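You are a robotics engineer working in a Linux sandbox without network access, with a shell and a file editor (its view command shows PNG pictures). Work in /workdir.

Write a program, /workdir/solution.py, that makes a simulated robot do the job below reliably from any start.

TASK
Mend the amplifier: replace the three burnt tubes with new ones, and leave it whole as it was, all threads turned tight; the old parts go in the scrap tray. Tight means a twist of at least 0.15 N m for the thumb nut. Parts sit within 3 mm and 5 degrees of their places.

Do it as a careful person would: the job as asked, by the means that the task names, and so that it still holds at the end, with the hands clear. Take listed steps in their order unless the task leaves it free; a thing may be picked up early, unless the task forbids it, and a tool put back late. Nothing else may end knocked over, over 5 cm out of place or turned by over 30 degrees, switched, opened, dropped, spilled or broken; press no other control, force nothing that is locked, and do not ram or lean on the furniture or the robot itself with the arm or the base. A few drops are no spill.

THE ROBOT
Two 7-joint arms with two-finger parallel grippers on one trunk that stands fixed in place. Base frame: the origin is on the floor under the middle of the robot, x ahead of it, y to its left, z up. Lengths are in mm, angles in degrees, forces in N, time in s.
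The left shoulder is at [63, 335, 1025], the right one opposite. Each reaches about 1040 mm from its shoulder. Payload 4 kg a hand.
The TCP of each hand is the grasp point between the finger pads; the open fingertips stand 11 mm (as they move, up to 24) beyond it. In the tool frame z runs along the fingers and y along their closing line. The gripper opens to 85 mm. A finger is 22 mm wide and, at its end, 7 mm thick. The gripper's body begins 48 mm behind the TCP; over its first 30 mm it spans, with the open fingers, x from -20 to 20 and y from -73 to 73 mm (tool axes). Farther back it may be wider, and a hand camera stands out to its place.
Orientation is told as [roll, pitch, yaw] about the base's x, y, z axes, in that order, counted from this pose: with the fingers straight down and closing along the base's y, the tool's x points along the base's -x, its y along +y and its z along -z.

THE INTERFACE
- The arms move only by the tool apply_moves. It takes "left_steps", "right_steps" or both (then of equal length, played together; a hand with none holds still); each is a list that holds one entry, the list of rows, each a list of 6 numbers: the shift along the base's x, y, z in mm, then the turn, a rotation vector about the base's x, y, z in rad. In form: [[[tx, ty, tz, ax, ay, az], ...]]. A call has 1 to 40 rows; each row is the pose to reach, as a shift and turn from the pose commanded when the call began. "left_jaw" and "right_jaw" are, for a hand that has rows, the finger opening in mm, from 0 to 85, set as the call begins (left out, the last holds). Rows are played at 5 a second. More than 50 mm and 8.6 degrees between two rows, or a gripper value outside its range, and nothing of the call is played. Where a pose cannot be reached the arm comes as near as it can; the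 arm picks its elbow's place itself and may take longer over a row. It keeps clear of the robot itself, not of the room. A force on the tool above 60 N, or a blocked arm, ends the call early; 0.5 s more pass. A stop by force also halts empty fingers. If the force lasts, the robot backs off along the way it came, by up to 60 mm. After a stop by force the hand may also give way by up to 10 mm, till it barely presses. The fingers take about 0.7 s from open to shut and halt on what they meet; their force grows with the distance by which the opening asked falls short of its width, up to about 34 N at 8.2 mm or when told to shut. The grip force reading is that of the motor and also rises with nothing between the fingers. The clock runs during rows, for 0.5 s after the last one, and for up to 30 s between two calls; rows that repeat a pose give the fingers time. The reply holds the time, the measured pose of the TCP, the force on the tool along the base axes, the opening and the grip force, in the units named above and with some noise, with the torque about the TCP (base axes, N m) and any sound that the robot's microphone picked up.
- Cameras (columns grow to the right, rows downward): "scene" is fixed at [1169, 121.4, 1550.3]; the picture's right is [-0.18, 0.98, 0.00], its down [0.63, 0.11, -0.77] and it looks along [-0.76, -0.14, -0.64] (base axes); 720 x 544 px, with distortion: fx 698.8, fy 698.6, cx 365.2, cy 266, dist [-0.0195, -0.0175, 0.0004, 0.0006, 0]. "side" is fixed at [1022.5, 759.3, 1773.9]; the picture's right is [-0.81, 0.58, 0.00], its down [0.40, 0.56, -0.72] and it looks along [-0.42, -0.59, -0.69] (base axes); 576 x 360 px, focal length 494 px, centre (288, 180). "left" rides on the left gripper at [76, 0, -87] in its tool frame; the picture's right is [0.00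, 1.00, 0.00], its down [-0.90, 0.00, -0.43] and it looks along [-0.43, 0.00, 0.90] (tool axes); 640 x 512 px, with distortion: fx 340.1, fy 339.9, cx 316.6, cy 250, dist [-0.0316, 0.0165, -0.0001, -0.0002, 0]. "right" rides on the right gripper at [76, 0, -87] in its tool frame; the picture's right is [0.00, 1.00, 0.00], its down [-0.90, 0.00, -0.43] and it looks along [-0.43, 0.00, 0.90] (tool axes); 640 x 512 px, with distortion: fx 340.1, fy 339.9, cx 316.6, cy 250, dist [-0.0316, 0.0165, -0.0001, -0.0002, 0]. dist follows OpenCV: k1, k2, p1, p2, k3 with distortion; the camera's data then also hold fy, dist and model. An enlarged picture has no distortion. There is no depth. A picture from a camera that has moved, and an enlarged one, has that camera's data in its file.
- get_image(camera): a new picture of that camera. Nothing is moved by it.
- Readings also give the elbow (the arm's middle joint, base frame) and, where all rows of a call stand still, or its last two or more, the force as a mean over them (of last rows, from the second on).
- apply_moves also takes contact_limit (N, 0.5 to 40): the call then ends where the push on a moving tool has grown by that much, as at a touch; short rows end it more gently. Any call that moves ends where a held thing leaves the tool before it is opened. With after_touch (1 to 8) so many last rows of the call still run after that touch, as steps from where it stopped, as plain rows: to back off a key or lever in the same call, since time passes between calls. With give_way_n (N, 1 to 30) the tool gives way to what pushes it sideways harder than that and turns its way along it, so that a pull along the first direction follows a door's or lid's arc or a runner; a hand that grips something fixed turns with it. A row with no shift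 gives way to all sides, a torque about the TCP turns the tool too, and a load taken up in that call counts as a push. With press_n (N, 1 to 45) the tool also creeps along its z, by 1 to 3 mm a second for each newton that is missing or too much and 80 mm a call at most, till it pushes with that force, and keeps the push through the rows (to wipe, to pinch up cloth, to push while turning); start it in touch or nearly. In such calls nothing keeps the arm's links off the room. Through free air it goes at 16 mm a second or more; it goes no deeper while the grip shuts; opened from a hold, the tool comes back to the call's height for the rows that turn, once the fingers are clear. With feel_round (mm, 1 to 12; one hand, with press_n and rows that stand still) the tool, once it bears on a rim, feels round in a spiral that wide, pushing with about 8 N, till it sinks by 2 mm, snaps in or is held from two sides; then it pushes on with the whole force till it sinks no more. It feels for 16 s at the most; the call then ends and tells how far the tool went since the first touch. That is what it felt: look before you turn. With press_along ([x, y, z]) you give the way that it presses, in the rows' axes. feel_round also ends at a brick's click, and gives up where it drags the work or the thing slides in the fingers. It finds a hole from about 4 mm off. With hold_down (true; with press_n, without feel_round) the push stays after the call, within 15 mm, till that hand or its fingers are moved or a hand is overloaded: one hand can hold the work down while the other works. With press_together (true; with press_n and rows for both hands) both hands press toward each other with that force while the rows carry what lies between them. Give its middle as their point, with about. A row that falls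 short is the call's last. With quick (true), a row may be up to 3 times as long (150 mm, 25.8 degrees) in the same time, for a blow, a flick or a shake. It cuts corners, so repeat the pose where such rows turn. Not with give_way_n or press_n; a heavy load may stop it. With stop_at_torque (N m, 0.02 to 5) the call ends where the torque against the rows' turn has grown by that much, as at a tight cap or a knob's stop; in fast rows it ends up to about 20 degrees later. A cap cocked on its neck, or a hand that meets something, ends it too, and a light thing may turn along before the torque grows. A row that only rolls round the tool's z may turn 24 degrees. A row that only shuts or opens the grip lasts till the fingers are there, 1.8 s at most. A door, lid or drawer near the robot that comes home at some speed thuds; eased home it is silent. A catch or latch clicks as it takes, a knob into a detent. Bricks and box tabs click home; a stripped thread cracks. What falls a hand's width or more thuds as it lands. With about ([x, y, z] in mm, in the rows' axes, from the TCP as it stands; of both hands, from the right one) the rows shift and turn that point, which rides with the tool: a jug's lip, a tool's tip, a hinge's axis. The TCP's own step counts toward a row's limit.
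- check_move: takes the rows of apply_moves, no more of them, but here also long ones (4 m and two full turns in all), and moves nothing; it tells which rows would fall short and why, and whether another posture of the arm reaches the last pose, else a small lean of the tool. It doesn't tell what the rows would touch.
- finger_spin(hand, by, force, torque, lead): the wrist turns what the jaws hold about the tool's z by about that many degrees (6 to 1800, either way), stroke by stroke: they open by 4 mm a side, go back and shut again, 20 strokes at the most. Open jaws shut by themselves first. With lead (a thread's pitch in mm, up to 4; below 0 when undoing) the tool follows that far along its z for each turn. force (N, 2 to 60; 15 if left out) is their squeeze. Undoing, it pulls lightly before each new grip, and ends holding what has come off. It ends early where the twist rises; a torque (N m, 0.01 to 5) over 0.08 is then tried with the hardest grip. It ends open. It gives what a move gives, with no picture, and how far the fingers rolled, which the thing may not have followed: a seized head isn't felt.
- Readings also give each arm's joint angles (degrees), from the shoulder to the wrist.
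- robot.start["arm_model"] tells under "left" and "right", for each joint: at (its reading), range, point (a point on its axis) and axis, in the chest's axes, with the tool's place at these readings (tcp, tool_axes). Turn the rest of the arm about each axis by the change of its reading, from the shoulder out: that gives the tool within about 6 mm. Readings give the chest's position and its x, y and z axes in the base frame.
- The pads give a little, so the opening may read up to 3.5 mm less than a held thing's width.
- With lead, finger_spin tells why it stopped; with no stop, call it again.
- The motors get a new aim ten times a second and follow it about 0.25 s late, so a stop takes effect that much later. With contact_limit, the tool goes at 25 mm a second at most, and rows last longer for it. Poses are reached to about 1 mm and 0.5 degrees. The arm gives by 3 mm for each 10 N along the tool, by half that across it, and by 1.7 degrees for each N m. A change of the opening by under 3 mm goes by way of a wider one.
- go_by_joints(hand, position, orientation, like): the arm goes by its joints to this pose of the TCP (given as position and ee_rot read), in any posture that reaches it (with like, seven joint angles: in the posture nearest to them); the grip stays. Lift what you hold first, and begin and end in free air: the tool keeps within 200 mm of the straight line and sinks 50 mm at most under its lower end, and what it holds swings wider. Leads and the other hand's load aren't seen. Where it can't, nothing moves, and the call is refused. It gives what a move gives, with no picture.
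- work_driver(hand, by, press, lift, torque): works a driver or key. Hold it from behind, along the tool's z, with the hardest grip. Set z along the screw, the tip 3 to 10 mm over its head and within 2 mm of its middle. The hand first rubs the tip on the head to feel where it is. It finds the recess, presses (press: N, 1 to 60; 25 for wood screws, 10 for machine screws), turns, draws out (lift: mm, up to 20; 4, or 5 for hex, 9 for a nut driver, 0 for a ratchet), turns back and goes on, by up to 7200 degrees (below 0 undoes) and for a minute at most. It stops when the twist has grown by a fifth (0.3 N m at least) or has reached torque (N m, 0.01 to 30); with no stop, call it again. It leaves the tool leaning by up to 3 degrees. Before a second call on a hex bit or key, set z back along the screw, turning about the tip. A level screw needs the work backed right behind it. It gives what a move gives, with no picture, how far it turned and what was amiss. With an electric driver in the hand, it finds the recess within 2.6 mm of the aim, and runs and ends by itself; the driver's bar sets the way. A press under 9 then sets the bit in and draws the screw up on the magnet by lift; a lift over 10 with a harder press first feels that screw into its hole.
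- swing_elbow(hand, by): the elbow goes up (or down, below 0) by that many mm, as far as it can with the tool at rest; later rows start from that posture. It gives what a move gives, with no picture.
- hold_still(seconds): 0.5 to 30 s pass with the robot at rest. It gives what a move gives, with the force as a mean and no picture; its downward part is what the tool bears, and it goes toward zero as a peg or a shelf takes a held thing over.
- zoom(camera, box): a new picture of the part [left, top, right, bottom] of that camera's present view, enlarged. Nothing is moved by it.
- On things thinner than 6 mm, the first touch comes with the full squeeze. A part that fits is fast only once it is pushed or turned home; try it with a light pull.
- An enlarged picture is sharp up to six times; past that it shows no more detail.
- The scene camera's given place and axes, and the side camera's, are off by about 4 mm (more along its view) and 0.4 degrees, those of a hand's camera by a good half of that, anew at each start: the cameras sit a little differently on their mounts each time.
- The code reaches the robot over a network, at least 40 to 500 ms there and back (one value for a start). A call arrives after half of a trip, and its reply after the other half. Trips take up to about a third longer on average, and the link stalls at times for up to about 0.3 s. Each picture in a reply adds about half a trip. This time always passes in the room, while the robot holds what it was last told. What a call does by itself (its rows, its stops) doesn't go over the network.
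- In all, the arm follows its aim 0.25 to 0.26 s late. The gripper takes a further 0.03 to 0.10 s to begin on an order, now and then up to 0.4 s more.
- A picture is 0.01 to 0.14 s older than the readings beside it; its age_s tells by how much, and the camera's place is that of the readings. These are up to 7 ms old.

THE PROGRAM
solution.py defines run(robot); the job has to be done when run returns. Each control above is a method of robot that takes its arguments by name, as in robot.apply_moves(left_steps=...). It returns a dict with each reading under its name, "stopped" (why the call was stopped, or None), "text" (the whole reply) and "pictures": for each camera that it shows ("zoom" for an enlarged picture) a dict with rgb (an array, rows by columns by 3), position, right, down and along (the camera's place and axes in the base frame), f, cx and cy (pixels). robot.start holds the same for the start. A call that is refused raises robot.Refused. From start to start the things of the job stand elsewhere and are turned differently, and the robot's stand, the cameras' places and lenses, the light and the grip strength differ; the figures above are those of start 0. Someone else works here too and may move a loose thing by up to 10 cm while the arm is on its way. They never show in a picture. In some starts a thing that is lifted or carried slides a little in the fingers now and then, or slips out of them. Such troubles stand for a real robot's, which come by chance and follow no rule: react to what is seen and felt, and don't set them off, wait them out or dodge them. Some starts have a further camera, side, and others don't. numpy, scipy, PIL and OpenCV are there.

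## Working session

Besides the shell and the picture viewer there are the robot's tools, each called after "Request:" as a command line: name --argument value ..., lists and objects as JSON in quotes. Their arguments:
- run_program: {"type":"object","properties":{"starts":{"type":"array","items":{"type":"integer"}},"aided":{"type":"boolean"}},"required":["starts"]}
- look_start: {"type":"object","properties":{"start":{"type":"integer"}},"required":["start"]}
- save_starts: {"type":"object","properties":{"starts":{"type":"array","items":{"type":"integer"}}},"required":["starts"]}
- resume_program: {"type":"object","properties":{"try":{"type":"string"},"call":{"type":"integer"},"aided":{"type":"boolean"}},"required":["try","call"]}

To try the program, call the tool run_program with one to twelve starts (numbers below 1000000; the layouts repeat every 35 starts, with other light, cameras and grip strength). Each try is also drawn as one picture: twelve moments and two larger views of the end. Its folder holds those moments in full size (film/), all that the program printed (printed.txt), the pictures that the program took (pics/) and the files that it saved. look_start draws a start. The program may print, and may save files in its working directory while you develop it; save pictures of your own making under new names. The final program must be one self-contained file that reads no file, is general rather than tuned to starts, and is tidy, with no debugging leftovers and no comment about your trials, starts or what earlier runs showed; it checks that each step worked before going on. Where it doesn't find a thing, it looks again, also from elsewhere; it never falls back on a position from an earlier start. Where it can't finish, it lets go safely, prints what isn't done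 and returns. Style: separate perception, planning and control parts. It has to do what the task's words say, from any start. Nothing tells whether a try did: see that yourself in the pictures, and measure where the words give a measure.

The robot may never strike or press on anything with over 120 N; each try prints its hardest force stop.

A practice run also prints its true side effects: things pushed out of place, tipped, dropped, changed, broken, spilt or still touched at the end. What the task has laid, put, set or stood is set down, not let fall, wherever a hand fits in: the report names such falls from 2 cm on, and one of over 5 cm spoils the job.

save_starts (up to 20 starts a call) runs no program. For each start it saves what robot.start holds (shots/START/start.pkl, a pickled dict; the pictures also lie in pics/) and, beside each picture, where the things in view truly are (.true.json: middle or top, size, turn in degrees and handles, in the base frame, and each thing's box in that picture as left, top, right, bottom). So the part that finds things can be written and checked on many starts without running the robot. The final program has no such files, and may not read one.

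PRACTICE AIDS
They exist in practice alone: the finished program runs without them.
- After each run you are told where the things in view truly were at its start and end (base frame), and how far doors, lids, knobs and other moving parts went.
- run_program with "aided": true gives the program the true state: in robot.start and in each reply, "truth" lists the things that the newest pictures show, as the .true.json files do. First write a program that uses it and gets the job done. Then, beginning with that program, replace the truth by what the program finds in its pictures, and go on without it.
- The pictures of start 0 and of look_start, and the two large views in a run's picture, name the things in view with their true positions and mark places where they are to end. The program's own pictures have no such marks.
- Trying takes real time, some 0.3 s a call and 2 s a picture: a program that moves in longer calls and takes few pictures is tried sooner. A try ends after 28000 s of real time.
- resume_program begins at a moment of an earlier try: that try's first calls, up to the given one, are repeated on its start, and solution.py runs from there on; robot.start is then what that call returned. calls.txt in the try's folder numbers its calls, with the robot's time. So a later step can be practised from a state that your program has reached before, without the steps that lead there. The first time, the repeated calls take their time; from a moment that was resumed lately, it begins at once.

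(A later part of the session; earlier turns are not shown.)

```bash
cd /workdir && cat src/50_hand.py src/52_look.py
```

```text
# ======================================================================================
# Control
# ======================================================================================

class Trouble(Exception):
    """A step did not work out; the message says what is wrong."""


class Astray(Trouble):
    """A thing is not where it was believed to be."""

    def __init__(self, believed):
        super().__init__(f"the {believed.shape.name} is not where it should be")
        self.believed = believed


class Missing(Trouble):
    """A thing was looked for all over the bench in vain."""


class Hand:
    """One arm with its gripper and camera. Its load is a thing in the tool's axes."""

    ROW_SECONDS, MAX_ROWS = 0.2, 40

    def __init__(self, robot, name, readings):
        self.robot, self.name, self.readings = robot, name, readings
        chest = Pose(readings["chest position"], np.array(readings["chest axes"], float).T)
        self.arm = Kinematics(readings["arm_model"][name], chest)
        self.mount, self.load = Mount(), None

    def call(self, control, **arguments):
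        try:
            reply = getattr(self.robot, control)(**arguments)
        except self.robot.Refused as refusal:
            raise Trouble(f"the {self.name} arm refused {control}: {refusal}") from refusal
        self.readings.update({key: value for key, value in reply.items() if key.startswith(("left_", "right_"))})
        return reply

    # ---- Senses

    def reading(self, key):
        return np.array(self.readings[f"{self.name}_{key}"], float)

    @property
    def pose(self):
        turn = Rotation.from_euler("xyz", self.reading("ee_rot"), degrees=True).as_matrix()
        return Pose(self.reading("position") + self.mount.bias, turn @ TOOL_DOWN)

    @property
    def opening(self):
        return float(self.reading("opening"))

    @property
    def bent_backward(self):
        """Whether the first joint has turned away from the hand, so that the second one has to bend back."""
        first, second = self.reading("joint angles")[:2]
        return abs(first) > 70 and second < 0 and not self.load

    def carried(self):
        return Thing(self.load.shape, self.pose @ self.load.pose)

    def force(self):
        """The force on the tool at rest, as a mean."""
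        self.call("hold_still", seconds=0.5)
        return self.reading("ft_force")

    def picture(self, box=None):
        reply = self.call("zoom", camera=self.name, box=[float(v) for v in box]) if box else self.call("get_image", camera=self.name)
        return View(next(iter(reply["pictures"].values())), self.mount, self.opening)

    def look(self, target, size):
        """A picture that shows about this many mm round the target."""
        x, y, depth = (self.pose @ CAMERA_ON_TOOL).local(target)
        half = max(44.0, FOCAL_LENGTH * size / 2 / max(depth, 1.0)) * np.array([1.25, 1.0])
        if half[1] > 215:
            return self.picture()
        centre = np.clip(PICTURE_SIZE / 2 + FOCAL_LENGTH * np.array([x, y]) / depth, half, PICTURE_SIZE - half)
        return self.picture([*(centre - half), *(centre + half)])

    # ---- Moves

    def steps(self, origin, poses):
        """The rows that lead from the origin through these poses."""
        rows, before = [], np.zeros(3)
        for pose in poses:
            turn = rotvec(pose.R @ origin.R.T)
            before = min(turn, turn - 2 * np.pi * unit(turn), key=lambda way: np.linalg.norm(way - before))
            rows.append([float(v) for v in (*(pose.p - origin.p), *before)])
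        return {f"{self.name}_steps": [rows]}

    def play(self, origin, poses, jaw=None, **options):
        """One call of rows. Gives why it was stopped, or None, and notices a load that has gone."""
        if jaw is not None:
            options[f"{self.name}_jaw"] = float(np.clip(jaw, 0, WIDEST))
        stopped = self.call("apply_moves", **self.steps(origin, poses), **options)["stopped"]
        if self.load and stopped:
            self.force()
        if self.load and self.opening < 0.6 * width_of(self.load.shape):
            lost, self.load = self.carried(), None
            raise Astray(lost)
        return stopped

    def stay(self, jaw=None, **options):
        return self.play(self.pose, [self.pose] * 2, jaw, **options)

    def sample(self, waypoints, speed, turn_speed):
        """Poses, one a row, along straight pieces through the waypoints; the ends are eased."""
        points, times = [self.pose, *waypoints], [0.0]
            distance, angle = a.gap(b)
            times.append(times[-1] + max(distance / speed, angle / turn_speed, 1e-6))
        full = int(np.ceil(times[-1] / self.ROW_SECONDS))
        steps = np.array([0.5] + [1.0] * (full - 1) + [0.5, 0.2]) if full > 1 else np.array([0.7, 0.3])
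        poses = []
        for t in np.cumsum(steps) / steps.sum() * times[-1]:
            i = min(int(np.searchsorted(times, t)), len(times) - 1)
            poses.append(points[i - 1].toward(points[i], (t - times[i - 1]) / (times[i] - times[i - 1])))
        return poses

    def glide(self, *waypoints, jaw=None, speed=150.0, turn_speed=38.0, **options):
        """Go through the waypoints. Gives why the move was stopped, or None."""
        poses, origin = self.sample(waypoints, speed, turn_speed), self.pose
        while poses:
            count = 1
            while count < min(len(poses), self.MAX_ROWS) and origin.gap(poses[count])[1] < 170.0:
                count += 1
            part, poses = poses[:count], poses[count:]
            stopped = self.play(origin, part, jaw, **options)
            if stopped:
                return stopped
            if np.any(np.array(self.pose.gap(part[-1])) > (15.0, 5.0)):
                self.play(part[-1], [part[-1].toward(self.pose, share) for share in np.linspace(0, 1, 24)])
                return "the arm fell short"
            origin, jaw = part[-1], None
        return None

    def feel(self, *waypoints, speed=25.0, limit=5.0):
        """Go slowly, and stop at a touch. Gives whether there was one."""
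        return bool(self.glide(*waypoints, speed=speed, turn_speed=15.0, contact_limit=limit))

    def settle(self, pose):
        """Take out what is left of the way to a pose."""
        for _ in range(3):
            if max(self.pose.gap(pose)) < 0.35 or self.feel(pose):
                break

    def feel_round(self, radius, push):
        self.stay(press_n=push, feel_round=radius, press_along=[0, 0, -1])

    def rise(self, height, speed=60.0):
        self.glide(self.pose.raised(min(height, 22.0)), self.arm.within_reach(self.pose.raised(height)), speed=speed)

    def can_follow(self, waypoints):
        return "every row is in reach" in self.call("check_move", **self.steps(self.pose, waypoints[-self.MAX_ROWS:]))["text"]

    def jump(self, pose):
        """Go by the joints, through free air, into the posture that suits the pose best."""
        angles = Rotation.from_matrix(pose.R @ TOOL_DOWN).as_euler("xyz", degrees=True)
        goal = dict(hand=self.name, position=[float(v) for v in pose.p - self.mount.bias], orientation=[float(v) for v in angles])
        try:
            self.call("go_by_joints", **goal, like=[float(v) for v in self.arm.posture([pose])[1]])
        except Trouble:
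            self.call("go_by_joints", **goal)


class Crew:
    """The two hands. While one is at work over the bench, the other waits at its side."""

    def __init__(self, robot, planner):
        readings = dict(robot.start)
        self.right, self.left = self.hands = [Hand(robot, name, readings) for name in ("right", "left")]
        self.planner, self.parked = planner, set()

    def holder_of(self, shape):
        return next((hand for hand in self.hands if hand.load and hand.load.shape is shape), None)

    def travel(self, hand, goal, then=(), jaw=None):
        """Take a hand through free air to a pose from which it can go on through the poses to come."""
        for other in self.hands:
            if other is not hand:
                self.park(other)
        self.parked.discard(hand)
        self.go(hand, goal, then, jaw)

    def park(self, hand):
        if hand not in self.parked:
            self.go(hand, self.berth(hand, tool_axes(50 * hand.arm.outward)))
            self.parked.add(hand)

    @staticmethod
    def berth(hand, R):
        return Pose(hand.arm.shoulder + [400, 230 * hand.arm.outward, 80], turn_onto(R[:, 2], -UP) @ R)

    def route(self, hand, goal, jaw=None, other_way=False):
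        opening = max(hand.opening, jaw or 0.0)
        return self.planner.route(hand.arm, hand.pose, goal, opening, hand.load, hand.reading("joint angles")[6], other_way)

    def open_route(self, hand, goal, then, jaw):
        """A route that the arm can follow from its present posture, or None."""
        ways = (self.route(hand, goal, jaw, other_way) for other_way in (False, True))
        return next((way for way in ways if hand.can_follow([*way, *then])), None)

    def change_posture(self, hand, goal):
        """At its berth, the arm takes a posture that suits the goal."""
        hand.glide(*self.route(hand, self.berth(hand, hand.pose.R)))
        if hand.pose.p[2] < self.planner.scene.level + 260:
            raise Trouble(f"the {hand.name} arm cannot rise")
        hand.jump(self.berth(hand, goal.R))

    def go(self, hand, goal, then=(), jaw=None):
        if hand.bent_backward:
            with contextlib.suppress(Trouble):
                self.change_posture(hand, goal)
        way = self.open_route(hand, goal, then, jaw)
        if not way:
            self.change_posture(hand, goal)
            way = self.open_route(hand, goal, then, jaw)
        stopped = hand.glide(*way, jaw=jaw) if way else "there is no way for it"
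        if stopped:
            raise Trouble(f"the {hand.name} arm did not get to its place: {stopped}")


class Lookout:
    """Takes the hands' cameras round the bench and keeps the scene up to date."""

    # A camera's place (x, y, z), the tool's yaw and its lean; y counts from the shoulder or from the stud.
    OVERLOOKS = [(420, -35, 1230, 10, 10), (400, -275, 1230, -20, 10)]
    SCANS = {"right": [(650, -200, 1130, 75, 20)],
             "left": [(420, 430, 1110, 15, 18), (420, 230, 1110, 5, 18), (660, 330, 1120, -80, 10),
                      (620, 540, 1110, -90, 10), (620, 170, 1130, 90, 10)]}
    HALVES = ([0, 20, 330, 284], [310, 20, 640, 284])

    def __init__(self, crew, planner):
        self.crew, self.planner, self.scene = crew, planner, planner.scene
        self.sought, self.hard_to_see = {}, set()

    # ---- The first look round

    def stand_at(self, hand, x, y, z, yaw, lean):
        R = tool_axes(yaw, lean)
        pose = Pose([x, y, z] - R @ CAMERA_ON_TOOL.p, R)
        for _ in range(15):
            if hand.arm.comfort([pose]) < 3:
                pose = pose.shifted(15 * unit((hand.arm.shoulder - pose.p) * [1, 1, 0]))
        self.reaches(hand, pose)

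    def overlook(self, hand):
        views, side = [], hand.arm.outward
        for x, y, z, yaw, lean in self.OVERLOOKS:
            self.stand_at(hand, x, hand.arm.shoulder[1] + side * y, z, side * yaw, lean)
            views.append(hand.picture())
        return views

    def circle(self, hand, guard):
        """Views of the guard with the hand turned four ways."""
        views = []
        for yaw in guard.pose.yaw + hand.arm.outward * np.array([90, 0, -90, 180]):
            poses = (self.planner.vantage(hand.arm, hand.opening, None, guard.pose.p, 200, [], [], [yaw + off], BETWEEN_FINGERS)
                     for off in (0, 20, -20, 40, -40))
            if any(pose and self.reaches(hand, pose) for pose in poses):
                hand.force()
                views.append(hand.picture())
        return views

    def spot_guard(self):
        """The guard is the easiest thing to find. Gives it, and the hand that saw it with its far and near views."""
        far = []
        for hand in self.crew.hands:
            far += self.overlook(hand)
            plan = Floorplan(far, (400, -400), (820, 400))
            for levels in ((0,), (-32, -24, -16, -8, 8, 16, 24, 32)):
                tops = [self.scene.level + level + GUARD_LEVEL for level in levels]
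                for guess in plan.search(GUARD, [Pose([0, 0, z], yawed(yaw)) for z in tops for yaw in range(-60, 61, 3)], 2, 40.0):
                    self.scene.put(Thing(AMPLIFIER, self.scene.put(guess).pose @ GUARD_SEAT.inverse()))
                    near = self.circle(hand, guess)
                    guard = calibrate(hand.mount, guess, near, [], known=False)
                    if guard.support > PLAIN_TO_SEE:
                        return guard, hand, far, near
                    hand.mount.error = Pose([0, 0, 0])
        self.scene.things.clear()
        raise Missing("the amplifier was not found")

    def survey(self):
        """Find the things of the job, and learn how each camera sits on its hand."""
        for hand in self.crew.hands:
            hand.mount = Mount()
        guard, first, far, near = self.spot_guard()
        self.place_amplifier(guard, near)
        sharp = []
        for hand in sorted(self.crew.hands, key=lambda hand: hand is not first):
            near = near if hand is first else self.circle(hand, guard)
            for x, y, z, yaw, lean in self.SCANS[hand.name]:
                self.stand_at(hand, x, guard.pose.p[1] + y, z, yaw, lean)
                far.append(hand.picture())
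                sharp += [hand.picture(box) for box in self.HALVES]
            seen = calibrate(hand.mount, guard, near, [view for view in far + sharp if view.mount is hand.mount], hand is not first)
            if seen.support < PLAIN_TO_SEE:
                raise Trouble(f"the {hand.name} camera does not agree with itself about the guard")
            if hand is first:
                guard = seen
                self.place_amplifier(guard, near)
            hand.mount.bias = guard.pose.p - seen.pose.p
        self.read_bench(far, sharp)

    def place_amplifier(self, guard, views):
        self.scene.level = guard.pose.p[2] - GUARD_LEVEL
        ways = [Thing(AMPLIFIER, guard.pose @ Pose([0, 0, 0], yawed(yaw)) @ GUARD_SEAT.inverse()) for yaw in (0, 180)]
        base = max(ways, key=lambda way: fit(way, views, (1, 1, 0, 0, 0, 1), (1.5, 1), others=[guard]).support)
        self.scene.put(base)
        for shape, pose in [(GUARD, GUARD_SEAT), (NUT, NUT_SEAT), (RECTIFIER.burnt, seat(RECTIFIER_SOCKET)), (POWER.burnt, seat(POWER_SOCKET)),
                            *zip((SOUND_PREAMP.new, PREAMP.burnt), map(seat, PREAMP_SOCKETS))]:
            self.scene.put(Thing(shape, base.pose @ pose))

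    def read_bench(self, far, sharp):
        scene, y = self.scene, self.scene[AMPLIFIER].pose.p[1]
        plan = Floorplan(far, (400, y - 440), (900, y + 620), scene.without())
        bench = plan.lattice(scene.level, 2)[18:90]
        for hand in self.crew.hands:
            hand.mount.learn_wood(np.vstack([view.colours(bench)[view.sees(bench)] for view in far if view.mount is hand.mount]))
        scene.relief = Relief(plan, scene.level)
        for shape in (TRAY, HOLDER):
            found = best_of(find(shape, plan, far + sharp, [scene.level], scene.without()))
            if found and found.support > LIKELY:
                scene.put(found)
            elif shape is TRAY:
                self.sought[shape] = []
        levels = [scene.level] + [scene.level + 14.0] * (HOLDER in scene)
        for thorough, kind in itertools.product((False, True), KINDS):
            if kind.new not in scene:
                leads = [lead for lead in find(kind.new, plan, sharp, levels, scene.without(), thorough) if lead.support > LIKELY]
                self.sought[kind.new] = leads
                if leads:
                    scene.put(leads[0])
        for shape in (AMPLIFIER, TRAY, HOLDER):
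            if shape in scene:
                scene.relief.erase(scene[shape])
        for view in far + sharp:
            view.release()

    # ---- Looking again

    def around(self, point, size, distance, count, others):
        """Views of a place from several sides, by the hand that is better placed for it."""
        def bother(hand):
            return np.linalg.norm(point - hand.arm.shoulder) + 70 * (hand in self.crew.parked) + 150 * bool(hand.load)

        views, eyes = [], []
        for hand in sorted(self.crew.hands, key=bother):
            for _ in range(count + 2):
                pose = len(views) < count and self.planner.vantage(hand.arm, hand.opening, hand.load, point, distance, eyes, others)
                if pose:
                    eyes.append(eye_of(pose))
                    if self.reaches(hand, pose):
                        views.append(hand.look(point, size))
        return views

    def reaches(self, hand, pose):
        """Go to a viewpoint; gives whether the arm got there."""
        try:
            self.crew.travel(hand, pose)
        except Astray:
            raise
        except Trouble:
            return False
        return True

    def doubt(self, thing):
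        """Note that a thing has to be looked for before it is used, first at the place where it is believed to be."""
        self.sought[thing.shape] = [thing]

    def search(self, shape, point, size, distance, hints=()):
        """Where a shape may be round this point, best first."""
        others, looks = self.scene.without(shape, *(rider.shape for rider in self.scene.riders(shape))), self.scene.looks_of(shape)[0]
        views = self.around(point, size, distance, 3, others)
        if not views:
            return []
        plan = Floorplan(views, point - size / 2, point + size / 2, others)
        levels = self.scene.levels_near(point, size / 2) if shape.round or shape is GUARD else [self.scene.level]
        found = find(looks, plan, views, levels, others, thorough=True)
        hints = [refine(Thing(looks, hint.pose), views, others) for hint in hints if could_rest(hint, self.scene.level, others)]
        found += [hint for hint in hints if identify(hint, views, others).shape is looks]
        return [Thing(shape, thing.pose, thing.support) for thing in distinct(found)]

    def leads_to(self, shape):
        """The places to look at closely: the suspected ones, then what a wider and wider search turns up, faint leads last."""
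        suspected, faint = self.sought[shape], []
        yield from suspected
        centre = (suspected[0] if suspected else self.scene[HOLDER if shape.kind and HOLDER in self.scene else AMPLIFIER]).middle
        y = self.scene[AMPLIFIER].pose.p[1]
        tiles = [np.array([x, y + dy, self.scene.level + 25]) for x in (550, 730) for dy in range(-330, 551, 220)]
        tiles.sort(key=lambda tile: np.linalg.norm(tile - centre))
        for tile in [np.r_[centre[:2], self.scene.level + 35]] + tiles:
            leads = self.search(shape, tile, 270 + 2 * shape.extent, 290)[:3]
            faint += [lead for lead in leads if lead.support <= LIKELY]
            yield from (lead for lead in leads if lead.support > LIKELY)
        yield from sorted(faint, key=lambda lead: -lead.support)[:8]

    def make_sure(self, shape):
        """If a thing is being sought, find it. A weak likeness counts only after the whole bench was searched."""
        if shape not in self.sought:
            return self.scene[shape]
        best = Thing(shape, Pose([0, 0, 0]))
        for lead in self.leads_to(shape):
            best = best_of([best, *self.search(shape, lead.middle, 90 + 2 * shape.extent, 200 + shape.extent / 2, [lead])])
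            if best.support > SURE_FROM_NEAR:
                break
        if best.support < LAST_RESORT:
            if shape is not AMPLIFIER:
                self.scene.drop(shape)
            raise Missing(f"the {shape.name} was not found")
        if shape in self.scene and self.scene[shape].overlaps(best) and self.scene[shape].support < 0:
            self.hard_to_see.add(shape)
        del self.sought[shape]
        self.scene.relief.erase(best)
        return self.scene.move(best)

    def recheck(self, hand, shape):
        """Look at a thing from where the hand is, and correct its place."""
        thing, (looks, parts) = self.scene[shape], self.scene.looks_of(shape)
        others = self.scene.without(shape, *parts) + ([hand.carried()] if hand.load else [])
        seen = confirm(Thing(looks, thing.pose), [hand.look(thing.middle, 2 * shape.extent + 30)], others)
        if seen.support > STILL_THERE:
            self.hard_to_see.discard(shape)
            self.scene.move(Thing(shape, seen.pose, seen.support))
        elif shape not in self.hard_to_see:
            thing.support = -1.0
            raise Astray(thing)

    def check_load(self, hand):
        """Look at what the hand holds, and correct how it sits between the fingers."""
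        load = hand.carried()
        view = hand.look(load.middle, 2 * load.shape.extent + 25)
        seen = find_in_hand(Thing(load.shape, view.tool @ hand.load.pose), view, self.scene.without())
        if seen.support > LIKELY:
            hand.load = Thing(load.shape, view.tool.inverse() @ seen.pose)

    def measure(self, hand, shape):
        """Where a part sits on the amplifier, with its height and tilt, seen from two sides."""
        thing, others = self.scene[shape], self.scene.without(shape)
        views = self.around(thing.middle, 2 * shape.extent + 40, 190, 2, others)
        guesses = [Thing(shape, thing.pose.raised(z)) for z in (0, 4, 8)]
        return best_of(fit(guess, views, (3, 3, 4, 4, 4, 2), (3, 2, 1.5, 1, 0.7), others=others) for guess in guesses)

    def tell_preamps_apart(self):
        """Of the two small tubes, the one with the white top is burnt."""
        pair = [self.scene[SOUND_PREAMP.new], self.scene[PREAMP.burnt]]
        others = self.scene.without(*(tube.shape for tube in pair))
        views = self.around((pair[0].middle + pair[1].middle) / 2 + 20 * UP, 110, 200, 2, others)
        sound, burnt = (cap_brightness(tube, views, others) for tube in pair)
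        if not abs(sound - burnt) > 0.1 * max(sound, burnt):
            raise Trouble("it cannot be told which preamp tube is burnt")
        if sound > burnt:
            for tube, other in zip(pair, pair[::-1]):
                self.scene.put(Thing(tube.shape, other.pose))

    def review_tray(self, latest):
        """Old tubes roll about in the tray; see where they have come to rest, and that the latest one is among them."""
        tray = self.scene[TRAY]
        scrap = [thing.shape for thing in self.scene.riders(TRAY) if thing.shape.kind]
        views = self.around(tray.middle, 220, 280, 3, self.scene.without(TRAY, *scrap))
        self.scene.put(unless_beaten(confirm(tray, views, self.scene.without(TRAY)), [tray], 0.5))
        plan = Floorplan(views, tray.middle - 110, tray.middle + 110)
        for count, shape in enumerate(scrap):
            found = find(shape, plan, views, [self.scene.level + TRAY_FLOOR], self.scene.without(*scrap[count:]))
            found = best_of(thing for thing in found if thing.support > LIKELY and self.scene.is_on(thing, TRAY))
            if found:
                self.scene.put(found)
            elif shape is latest:
                raise Astray(self.scene[shape])
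```

```bash
cd /workdir && cat src/20_view.py src/22_search.py
```

```text
# ======================================================================================
# Perception
# ======================================================================================

CAMERA_ON_TOOL = Pose([76.0, 0.0, -87.0], np.array([[0, 1, 0], [-0.9024, 0, -0.431], [-0.431, 0, 0.9024]]).T)
FOCAL_LENGTH, PICTURE_SIZE = 340.0, np.array([640.0, 512.0])
BENCH_LEVEL = 800.0


def sample(image, uv):
    """The image's values at these pixel places; zero outside."""
    flat = np.asarray(uv, np.float32).reshape(-1, 2)
    rows = max(1, -(-len(flat) // 4096))
    padded = np.zeros((rows * 4096 if rows > 1 else max(len(flat), 1), 2), np.float32)
    padded[:len(flat)] = flat
    values = cv2.remap(image, padded.reshape(rows, -1, 2), None, cv2.INTER_LINEAR, borderMode=cv2.BORDER_CONSTANT)
    return values.reshape(-1, *image.shape[2:])[:len(flat)].reshape(np.shape(uv)[:-1] + image.shape[2:])


def tint(rgb):
    """Brightness, warmth (red over blue) and greenness of colours."""
    red, green, blue = np.moveaxis(np.asarray(rgb, np.float32), -1, 0)
    total = red + blue + 10
    return (red + green + blue) / 3, (red - blue) / total, (green - (red + blue) / 2) / total


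class Mount:
    """What is learnt about a hand's camera: how it sits, and how the bench's wood looks to it."""

    def __init__(self):
        self.error, self.bias, self.wood = Pose([0, 0, 0]), np.zeros(3), None

    def learn_wood(self, colours):
        bright, warm, green = tint(colours)
        bands = [(np.abs(bright - level) < 10) & (warm > 0.15) for level in range(30, 250, 15)]
        self.wood = np.array([[np.median(v[band]) for v in (bright, warm, green)] for band in bands if band.sum() > 30]).T

    def against_wood(self, colours):
        """Warmth as a share of the wood's, and greenness beyond the wood's, at the same brightness."""
        bright, warm, green = tint(colours)
        return warm / np.interp(bright, self.wood[0], self.wood[1]), green - np.interp(bright, self.wood[0], self.wood[2])

    def woodiness(self, colours):
        warm, green = self.against_wood(colours)
        return np.exp(-((warm - 1) / 0.35) ** 4 - (green / 0.035) ** 4).astype(np.float32)

    def brassiness(self, colours):
        warm, green = self.against_wood(colours)
        return ((warm > 0.9) & (green > 0.028)).astype(np.float32)


class View:
    """A picture of a hand's camera."""

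    def __init__(self, picture, mount, opening):
        self.rgb = np.asarray(picture["rgb"])
        self.given = Pose(picture["position"], np.array([picture[k] for k in ("right", "down", "along")], float).T)
        self.mount, self.opening = mount, opening
        self.f = np.array([picture["f"], picture.get("fy", picture["f"])], float)
        self.centre = np.array([picture["cx"], picture["cy"]], float) - 0.5
        self.bend = np.array(picture.get("dist", np.zeros(5)), float)
        self.cache = {}

    @property
    def camera(self):
        return self.given.shifted(self.mount.bias) @ self.mount.error

    @property
    def tool(self):
        return self.given.shifted(self.mount.bias) @ CAMERA_ON_TOOL.inverse()

    def project(self, points):
        local = self.camera.local(points)
        depth = np.maximum(local[..., 2], 1e-3)
        xy = np.clip(local[..., :2] / depth[..., None], -3, 3)
        square = np.minimum((xy ** 2).sum(axis=-1, keepdims=True), 2.0)
        return self.centre + self.f * xy * (1 + self.bend[0] * square + self.bend[1] * square ** 2), depth

    def clear(self):
        """One where the picture shows the room, zero on the hand itself and at the picture's edge."""
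        if "clear" not in self.cache:
            mask = np.ones(self.rgb.shape[:2], np.float32)
            for box in gripper(self.opening):
                corners = np.maximum(Box(*zip(box.low - 1.0, box.high + 1.0)).corners(), [-99, -99, -80])
                if box.high[2] > -70:
                    uv = self.project(self.tool.point(corners))[0]
                    cv2.fillConvexPoly(mask, cv2.convexHull(np.round(uv).astype(np.int32)), 0.0)
            mask[[0, -1]] = mask[:, [0, -1]] = 0
            self.cache["clear"] = cv2.erode(mask, np.ones((5, 5)))
        return self.cache["clear"]

    def sees(self, points):
        return sample(self.clear(), self.project(points)[0]) > 0.99

    def colours(self, points):
        return sample(self.rgb, self.project(points)[0]).astype(float)

    def edge_field(self, blur):
        """For each pixel the edge's strength (0 to 1) as a vector at twice the angle of its normal."""
        blur = 2.0 ** (round(2 * np.log2(np.clip(blur, 0.7, 23.0))) / 2)
        if blur not in self.cache:
            image = cv2.GaussianBlur(self.rgb.astype(np.float32), (0, 0), blur)
            contrast = blur / (cv2.GaussianBlur(image.mean(axis=2), (0, 0), blur) + 50.0)
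            gx, gy = (cv2.Scharr(image, cv2.CV_32F, *order, scale=1 / 32) for order in ((1, 0), (0, 1)))
            field = np.dstack([(gx * gx - gy * gy).mean(axis=2), (2 * gx * gy).mean(axis=2)])
            field *= contrast[..., None] ** 2 * self.clear()[..., None]
            self.cache[blur] = field / np.sqrt(np.linalg.norm(field, axis=2, keepdims=True) + 1e-12)
        return self.cache[blur]

    def release(self):
        self.cache.clear()

    def meets(self, points, tangents, blur):
        """For each point, how clearly the picture has an edge of that direction within blur mm."""
        uv, depth = self.project(points)
        along = unit(self.project(points + 0.1 * tangents)[0] - uv)
        field = sample(self.edge_field(blur * self.f[0] / np.median(depth)), uv)
        size = np.linalg.norm(field, axis=-1) + 1e-9
        agree = (field[..., 0] * (along[..., 1] ** 2 - along[..., 0] ** 2) - 2 * field[..., 1] * along[..., 0] * along[..., 1]) / size
        return np.clip(agree, 0, 1) ** 3 * size / (size + 3 * FAINT_EDGE)

    def trace(self, edges, reach):
        """Look across each edge for the picture's edge. Gives the way looked, the distance and the trust."""
        points, tangents = edges[:, :3], edges[:, 3:6]
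        uv, depth = self.project(points)
        across = unit(np.cross(tangents, points - self.camera.p))
        normal = unit(self.project(points + 0.1 * tangents)[0] - uv)[:, ::-1] * [-1, 1]
        scale = ((self.project(points + 0.1 * across)[0] - uv) * normal).sum(axis=1) / 0.1
        pixel = float(np.median(1 / np.abs(scale)))
        width = max(reach / pixel, 1.5)
        step = width / 4
        offsets = np.arange(-8, 9) * step
        field = sample(self.edge_field(max(0.6 * step, 0.12 / pixel)), uv[:, None] + normal[:, None] * offsets[:, None])
        doubled = np.column_stack([normal[:, 0] ** 2 - normal[:, 1] ** 2, 2 * normal[:, 0] * normal[:, 1]])
        size = np.linalg.norm(field, axis=2) + 1e-9
        agree = np.clip((field * doubled[:, None]).sum(axis=2) / size, 0, 1)
        before, here, after = size[:, :-2], size[:, 1:-1], size[:, 2:]
        place = offsets[1:-1] + step * np.clip((after - before) / (2 * np.maximum(2 * here - before - after, 1e-9)), -1, 1)
        odds = ((here >= before) & (here > after)) * here ** 2 / (here ** 2 + FAINT_EDGE ** 2) * agree[:, 1:-1] ** 3
        odds = odds * np.exp(-2 * (place / width) ** 2)
        best = np.argmax(odds * np.sqrt(here), axis=1)[:, None]
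        trust, distance = (np.take_along_axis(v, best, axis=1)[:, 0] for v in (odds, place / scale[:, None]))
        return across, distance, trust, 0.25 + 0.6 * pixel


FAINT_EDGE = 0.015


class Thing:
    """A shape at a pose; support is the share of its outline that the pictures showed."""

    def __init__(self, shape, pose, support=0.0):
        self.shape, self.pose, self.support = shape, pose, support

    @property
    def middle(self):
        return self.pose.point(self.shape.middle)

    @property
    def tilt(self):
        return angle_between(self.pose.axis, UP)

    def skin(self, spacing=8.0):
        return self.pose.point(self.shape.skin(spacing))

    def distance(self, points, limit=15.0):
        return self.shape.distance(self.pose.local(points), limit)

    def overlaps(self, other):
        """Whether the two cannot both be where they are believed to be."""
        core = self.pose.point(self.shape.middle + 0.6 * (self.shape.skin(8.0) - self.shape.middle))
        return np.mean(other.distance(core) < 0) > 0.12

    def outline(self, view, others=()):
        """The edges that this view can see, in the thing's own axes."""
        edges = self.shape.outline(self.pose.local(view.camera.p))
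        edges = edges[view.sees(self.pose.point(edges[:, :3]))]
        return edges[~hidden(self.pose.point(edges[:, :3]), view.camera.p, others)]


def hidden(points, eye, things):
    """Which of the points lie behind one of the things, seen from the eye."""
    behind = np.zeros(len(points), bool)
    rays = unit(eye - points)
    for thing in things:
        offset = thing.middle - points
        nearest = np.maximum((offset * rays).sum(axis=1), 0)
        near = ~behind & (np.linalg.norm(offset - rays * nearest[:, None], axis=1) < thing.shape.extent)
        if near.any():
            behind[near] = thing.shape.hides(thing.pose.local(points[near]), thing.pose.local(eye))
    return behind


def placed(edges, pose):
    return np.column_stack([pose.point(edges[:, :3]), edges[:, 3:6] @ pose.R.T, edges[:, 6]])


def nudged(pose, twist, hinge):
    """The pose shifted and turned by a twist that is told in the hinge's axes."""
    return hinge @ Pose(twist[:3], from_rotvec(twist[3:])) @ hinge.inverse() @ pose


def lever(points, across, hinge):
    """How far each point moves along its direction for each part of a twist about the hinge."""
    return np.column_stack([across @ hinge.R, np.cross(points - hinge.p, across) @ hinge.R])


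ON_LEVEL = (30, 30, 0, 0, 0, 30)
MOUNT_SPREAD = np.array([1.5, 1.5, 5.0, *np.radians([0.2, 0.2, 0.2])])


def fit(thing, views, spread=ON_LEVEL, reaches=(6, 4, 2.5, 1.5, 1, 1), hinge=None, others=(), mount=None):
    """Move a thing till its outline lies on the pictures' edges.

    spread tells how far it may shift and turn along the hinge's axes. With a mount, the place of
    that camera is solved for too.
    """
    hinge = hinge or Pose(thing.middle)
    spread = np.r_[spread[:3], np.radians(spread[3:]), MOUNT_SPREAD * (mount is not None)]
    state = np.zeros(12)
    if mount:
        state[6:] = np.r_[mount.error.p, rotvec(mount.error.R)] / MOUNT_SPREAD
    found = Thing(thing.shape, thing.pose)
    for count, reach in enumerate(reaches):
        if count % 3 == 0:
            outlines = [(view, found.outline(view, others)) for view in views]
            outlines = [(view, edges) for view, edges in outlines if len(edges) >= 8]
        if not outlines:
            return found
        rows = []
        for view, edges in outlines:
            edges = placed(edges, found.pose)
            across, distance, trust, noise = view.trace(edges, reach)
            moved = Pose(hinge.point(state[:3] * spread[:3]), hinge.R)
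            slopes = np.column_stack([lever(edges[:, :3], across, moved), -lever(edges[:, :3], across, view.camera)])
            rows.append(np.column_stack([slopes * spread, distance, trust, edges[:, 6], noise + 0 * trust]))
        rows = np.vstack(rows)
        slopes, (distance, trust, weight, noise) = rows[:, :12], rows[:, 12:].T
        step, width = np.zeros(12), np.hypot(noise, reach / 2)
        for _ in range(4):
            firm = 0.1 * trust * weight / noise ** 2 / (1 + ((distance - slopes @ step) / width) ** 2)
            step = np.linalg.solve((slopes.T * firm) @ slopes + np.eye(12), slopes.T @ (firm * distance) - state)
            width = np.maximum(0.6 * width, noise)
        state += step
        found = Thing(thing.shape, nudged(thing.pose, (state * spread)[:6], hinge), trust @ weight / (weight.sum() + 30))
        if mount:
            mount.error = Pose((state * spread)[6:9], from_rotvec((state * spread)[9:]))
    return found


def sweep(thing, views, hinge, ticks, others=(), count=4, blur=0.7):
    """Try a lattice of shifts and turns about the hinge; gives the few that suit the pictures best."""
    twists = np.stack(np.meshgrid(*[np.atleast_1d(t) for t in ticks], indexing="ij"), axis=-1).astype(float)
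    flat = twists.reshape(-1, 6)
    flat[:, 3:] = np.radians(flat[:, 3:])
    turns, scores = hinge.R @ from_rotvec(flat[:, 3:]), np.zeros(len(flat))
    for view in views:
        edges = placed(thing.outline(view, others), hinge.inverse() @ thing.pose)
        edges = edges[::1 + len(edges) // 160]
        if len(edges):
            points = np.einsum("kij,nj->kni", turns, edges[:, :3]) + hinge.point(flat[:, None, :3])
            scores += view.meets(points, np.einsum("kij,nj->kni", turns, edges[:, 3:6]), blur) @ edges[:, 6]
    peaks = np.flatnonzero(ndimage.maximum_filter(scores.reshape(twists.shape[:-1]), 3).ravel() == scores)
    return [Thing(thing.shape, nudged(thing.pose, flat[k], hinge)) for k in peaks[np.argsort(-scores[peaks])[:count]]]


def best_of(things):
    return max(things, key=lambda thing: thing.support, default=None)


def unless_beaten(first, rivals, share=0.88):
    """The first fit stands unless another one is clearly better."""
    best = best_of([first, *rivals])
    return first if first.support > share * best.support else best


class Floorplan:
    """The pictures laid onto level planes. An edge adds up over the views at its true height alone."""

    CELL, LEVEL_STEP, COARSE = 2.0, 4.0, 4

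    def __init__(self, views, low, high, others=()):
        self.views, self.others, self.low = views, others, np.array(low[:2], float)
        self.size = (np.ceil((np.array(high[:2]) - self.low) / self.CELL / self.COARSE) * self.COARSE).astype(int)
        self.fields, self.shown, self.soft = {}, {}, {}

    def lattice(self, z, every):
        ticks = [self.low[i] + self.CELL * (np.arange(0, self.size[i], every) + (every - 1) / 2) for i in (0, 1)]
        x, y = np.meshgrid(*ticks, indexing="ij")
        return np.stack([x, y, z + 0 * x], axis=-1)

    def warp(self, view, z):
        """One view's picture on the plane at height z, and where it is valid."""
        uv = view.project(self.lattice(z, self.COARSE))[0]
        uv = cv2.resize(uv.astype(np.float32), tuple(self.size[::-1]))
        if view not in self.soft:
            blur = max(0.5, 0.45 * self.CELL * view.f[0] / max(view.camera.p[2] - z, 100.0))
            self.soft[view] = cv2.GaussianBlur(view.rgb, (0, 0), blur)
        valid = cv2.remap(view.clear(), uv, None, cv2.INTER_LINEAR) > 0.99
        key = (view, round(z / 30))
        if key not in self.shown:
            points = self.lattice(z, self.COARSE)
            shown = (unit(view.camera.p - points)[..., 2] > 0.6) & view.sees(points)
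            shown[shown] = ~hidden(points[shown], view.camera.p, self.others)
            self.shown[key] = np.kron(shown, np.ones((self.COARSE, self.COARSE), bool))
        return cv2.remap(self.soft[view], uv, None, cv2.INTER_LINEAR).astype(np.float32), valid & self.shown[key]

    def field(self, level):
        if level not in self.fields:
            total, count = np.zeros((*self.size, 2), np.float32), np.zeros(self.size, np.float32)
            for view in self.views:
                image, valid = self.warp(view, level * self.LEVEL_STEP)
                valid = cv2.erode(valid.astype(np.float32), np.ones((3, 3)))
                gy, gx = (cv2.Scharr(image, cv2.CV_32F, *order, scale=1 / 32) for order in ((1, 0), (0, 1)))
                mean = np.full((1, 3), 1 / 3, np.float32)
                a, b = cv2.transform(gx * gx - gy * gy, mean), cv2.transform(2 * gx * gy, mean)
                gain = valid / (cv2.magnitude(a, b) + (0.04 * (cv2.transform(image, mean) + 50.0)) ** 2)
                total += np.dstack([a * gain, b * gain])
                count += valid
            self.fields[level] = total / (count[..., None] + 0.7)
        return self.fields[level]

    def showing(self, stuff, level):
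        """For each cell of a level, how many views show this stuff there, and what share of them."""
        if (stuff, level) not in self.fields:
            total, count = np.zeros(self.size, np.float32), np.zeros(self.size, np.float32)
            for view in self.views:
                image, valid = self.warp(view, level * self.LEVEL_STEP)
                total += stuff(view.mount, image) * valid
                count += valid
            self.fields[stuff, level] = total, (total + 0.15) / (count + 0.3)
        return self.fields[stuff, level]

    def lumps(self, stuff, low, high, count):
        """The places between two heights at which the views agree on a thumb-sized lump of this stuff."""
        levels = np.arange(round(low / self.LEVEL_STEP), round(high / self.LEVEL_STEP) + 1)
        shares = np.array([self.showing(stuff, level)[1] * np.minimum(self.showing(stuff, level)[0] / 2, 1) for level in levels]) ** 2
        lumpiness = ndimage.gaussian_filter(shares, (1, 2.5, 2.5)) - ndimage.gaussian_filter(shares, (1, 9, 9))
        cells = np.argwhere((lumpiness == ndimage.maximum_filter(lumpiness, (7, 11, 11))) & (lumpiness > 0.15))
        cells = cells[np.argsort(-lumpiness[tuple(cells.T)])[:count]]
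        return [np.r_[self.low + self.CELL * cell[1:], levels[cell[0]] * self.LEVEL_STEP] for cell in cells]

    def standing_out(self, shape, rest):
        """How much more wood there is round the shape than inside it, over each cell."""
        ticks = np.arange(-(shape.extent + 12) // self.CELL, 1) * self.CELL
        x, y = np.meshgrid(*[np.r_[ticks, -ticks[-2::-1]]] * 2, indexing="ij")
        z = rest.point(shape.middle)[2]
        points = rest.local(np.stack([x, y, z + 0 * x], axis=-1))
        core = shape.distance(points, 0.0, opaque_only=True) < -2.5
        halo = np.abs(shape.distance(points, 10.0) - 6) < 3
        return cv2.filter2D(self.showing(Mount.woodiness, round(z / self.LEVEL_STEP))[1], -1, halo / halo.sum() - core / core.sum())

    def score(self, shape, rest):
        """How well the shape's edges are met when it rests like this over each cell."""
        edges = placed(shape.plan(rest), rest)
        edges = edges[np.abs(edges[:, 5]) < 0.7]
        along = unit(edges[:, 3:5])
        doubled = np.column_stack([along[:, 1] ** 2 - along[:, 0] ** 2, -2 * along[:, 0] * along[:, 1]]) * edges[:, 6:]
        levels = np.round(edges[:, 2] / self.LEVEL_STEP).astype(int)
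        cells = np.round(edges[:, :2] / self.CELL).astype(int)
        total = np.zeros(self.size, np.float32)
        for level in np.unique(levels):
            here = levels == level
            radius = np.abs(cells[here]).max()
            kernel = np.zeros((2 * radius + 1, 2 * radius + 1, 2), np.float32)
            np.add.at(kernel, tuple((cells[here] + radius).T), doubled[here])
            for k in (0, 1):
                total += cv2.filter2D(self.field(level)[..., k], -1, kernel[..., k], borderType=cv2.BORDER_CONSTANT)
        return total / edges[:, 6].sum()

    def search(self, shape, rests, count, apart=12.0, on_wood=0.0):
        """The best places for a shape, over all these ways to rest."""
        best, which = np.full(self.size, -1.0), np.zeros(self.size, int)
        for i, rest in enumerate(rests):
            score = self.score(shape, rest) + (on_wood and on_wood * self.standing_out(shape, rest))
            which[score > best] = i
            best = np.maximum(best, score)
        cells = np.argwhere(best == ndimage.maximum_filter(best, int(2 * apart / self.CELL) + 1))
        cells = cells[np.argsort(-best[tuple(cells.T)])[:count]]
        return [Thing(shape, rests[which[i, j]].shifted([*(self.low + self.CELL * np.array([i, j])), 0]), best[i, j])
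                for i, j in cells]


def resting(shape, R, z):
    """The shape turned by R, with its middle over the origin and its lowest point at height z."""
    middle = R @ shape.middle
    return Pose([-middle[0], -middle[1], z - (shape.skin(4.0) @ R.T)[:, 2].min()], R)


def upright(shape, z, yaws=(0.0,)):
    return [resting(shape, yawed(yaw), z) for yaw in yaws]


def lying(shape, z, tilt=90.0, step=15.0):
    first = resting(shape, spin([0, 1, 0], tilt), z)
    return [Pose([0, 0, 0], yawed(yaw)) @ first for yaw in np.arange(0, 360, step)]
```

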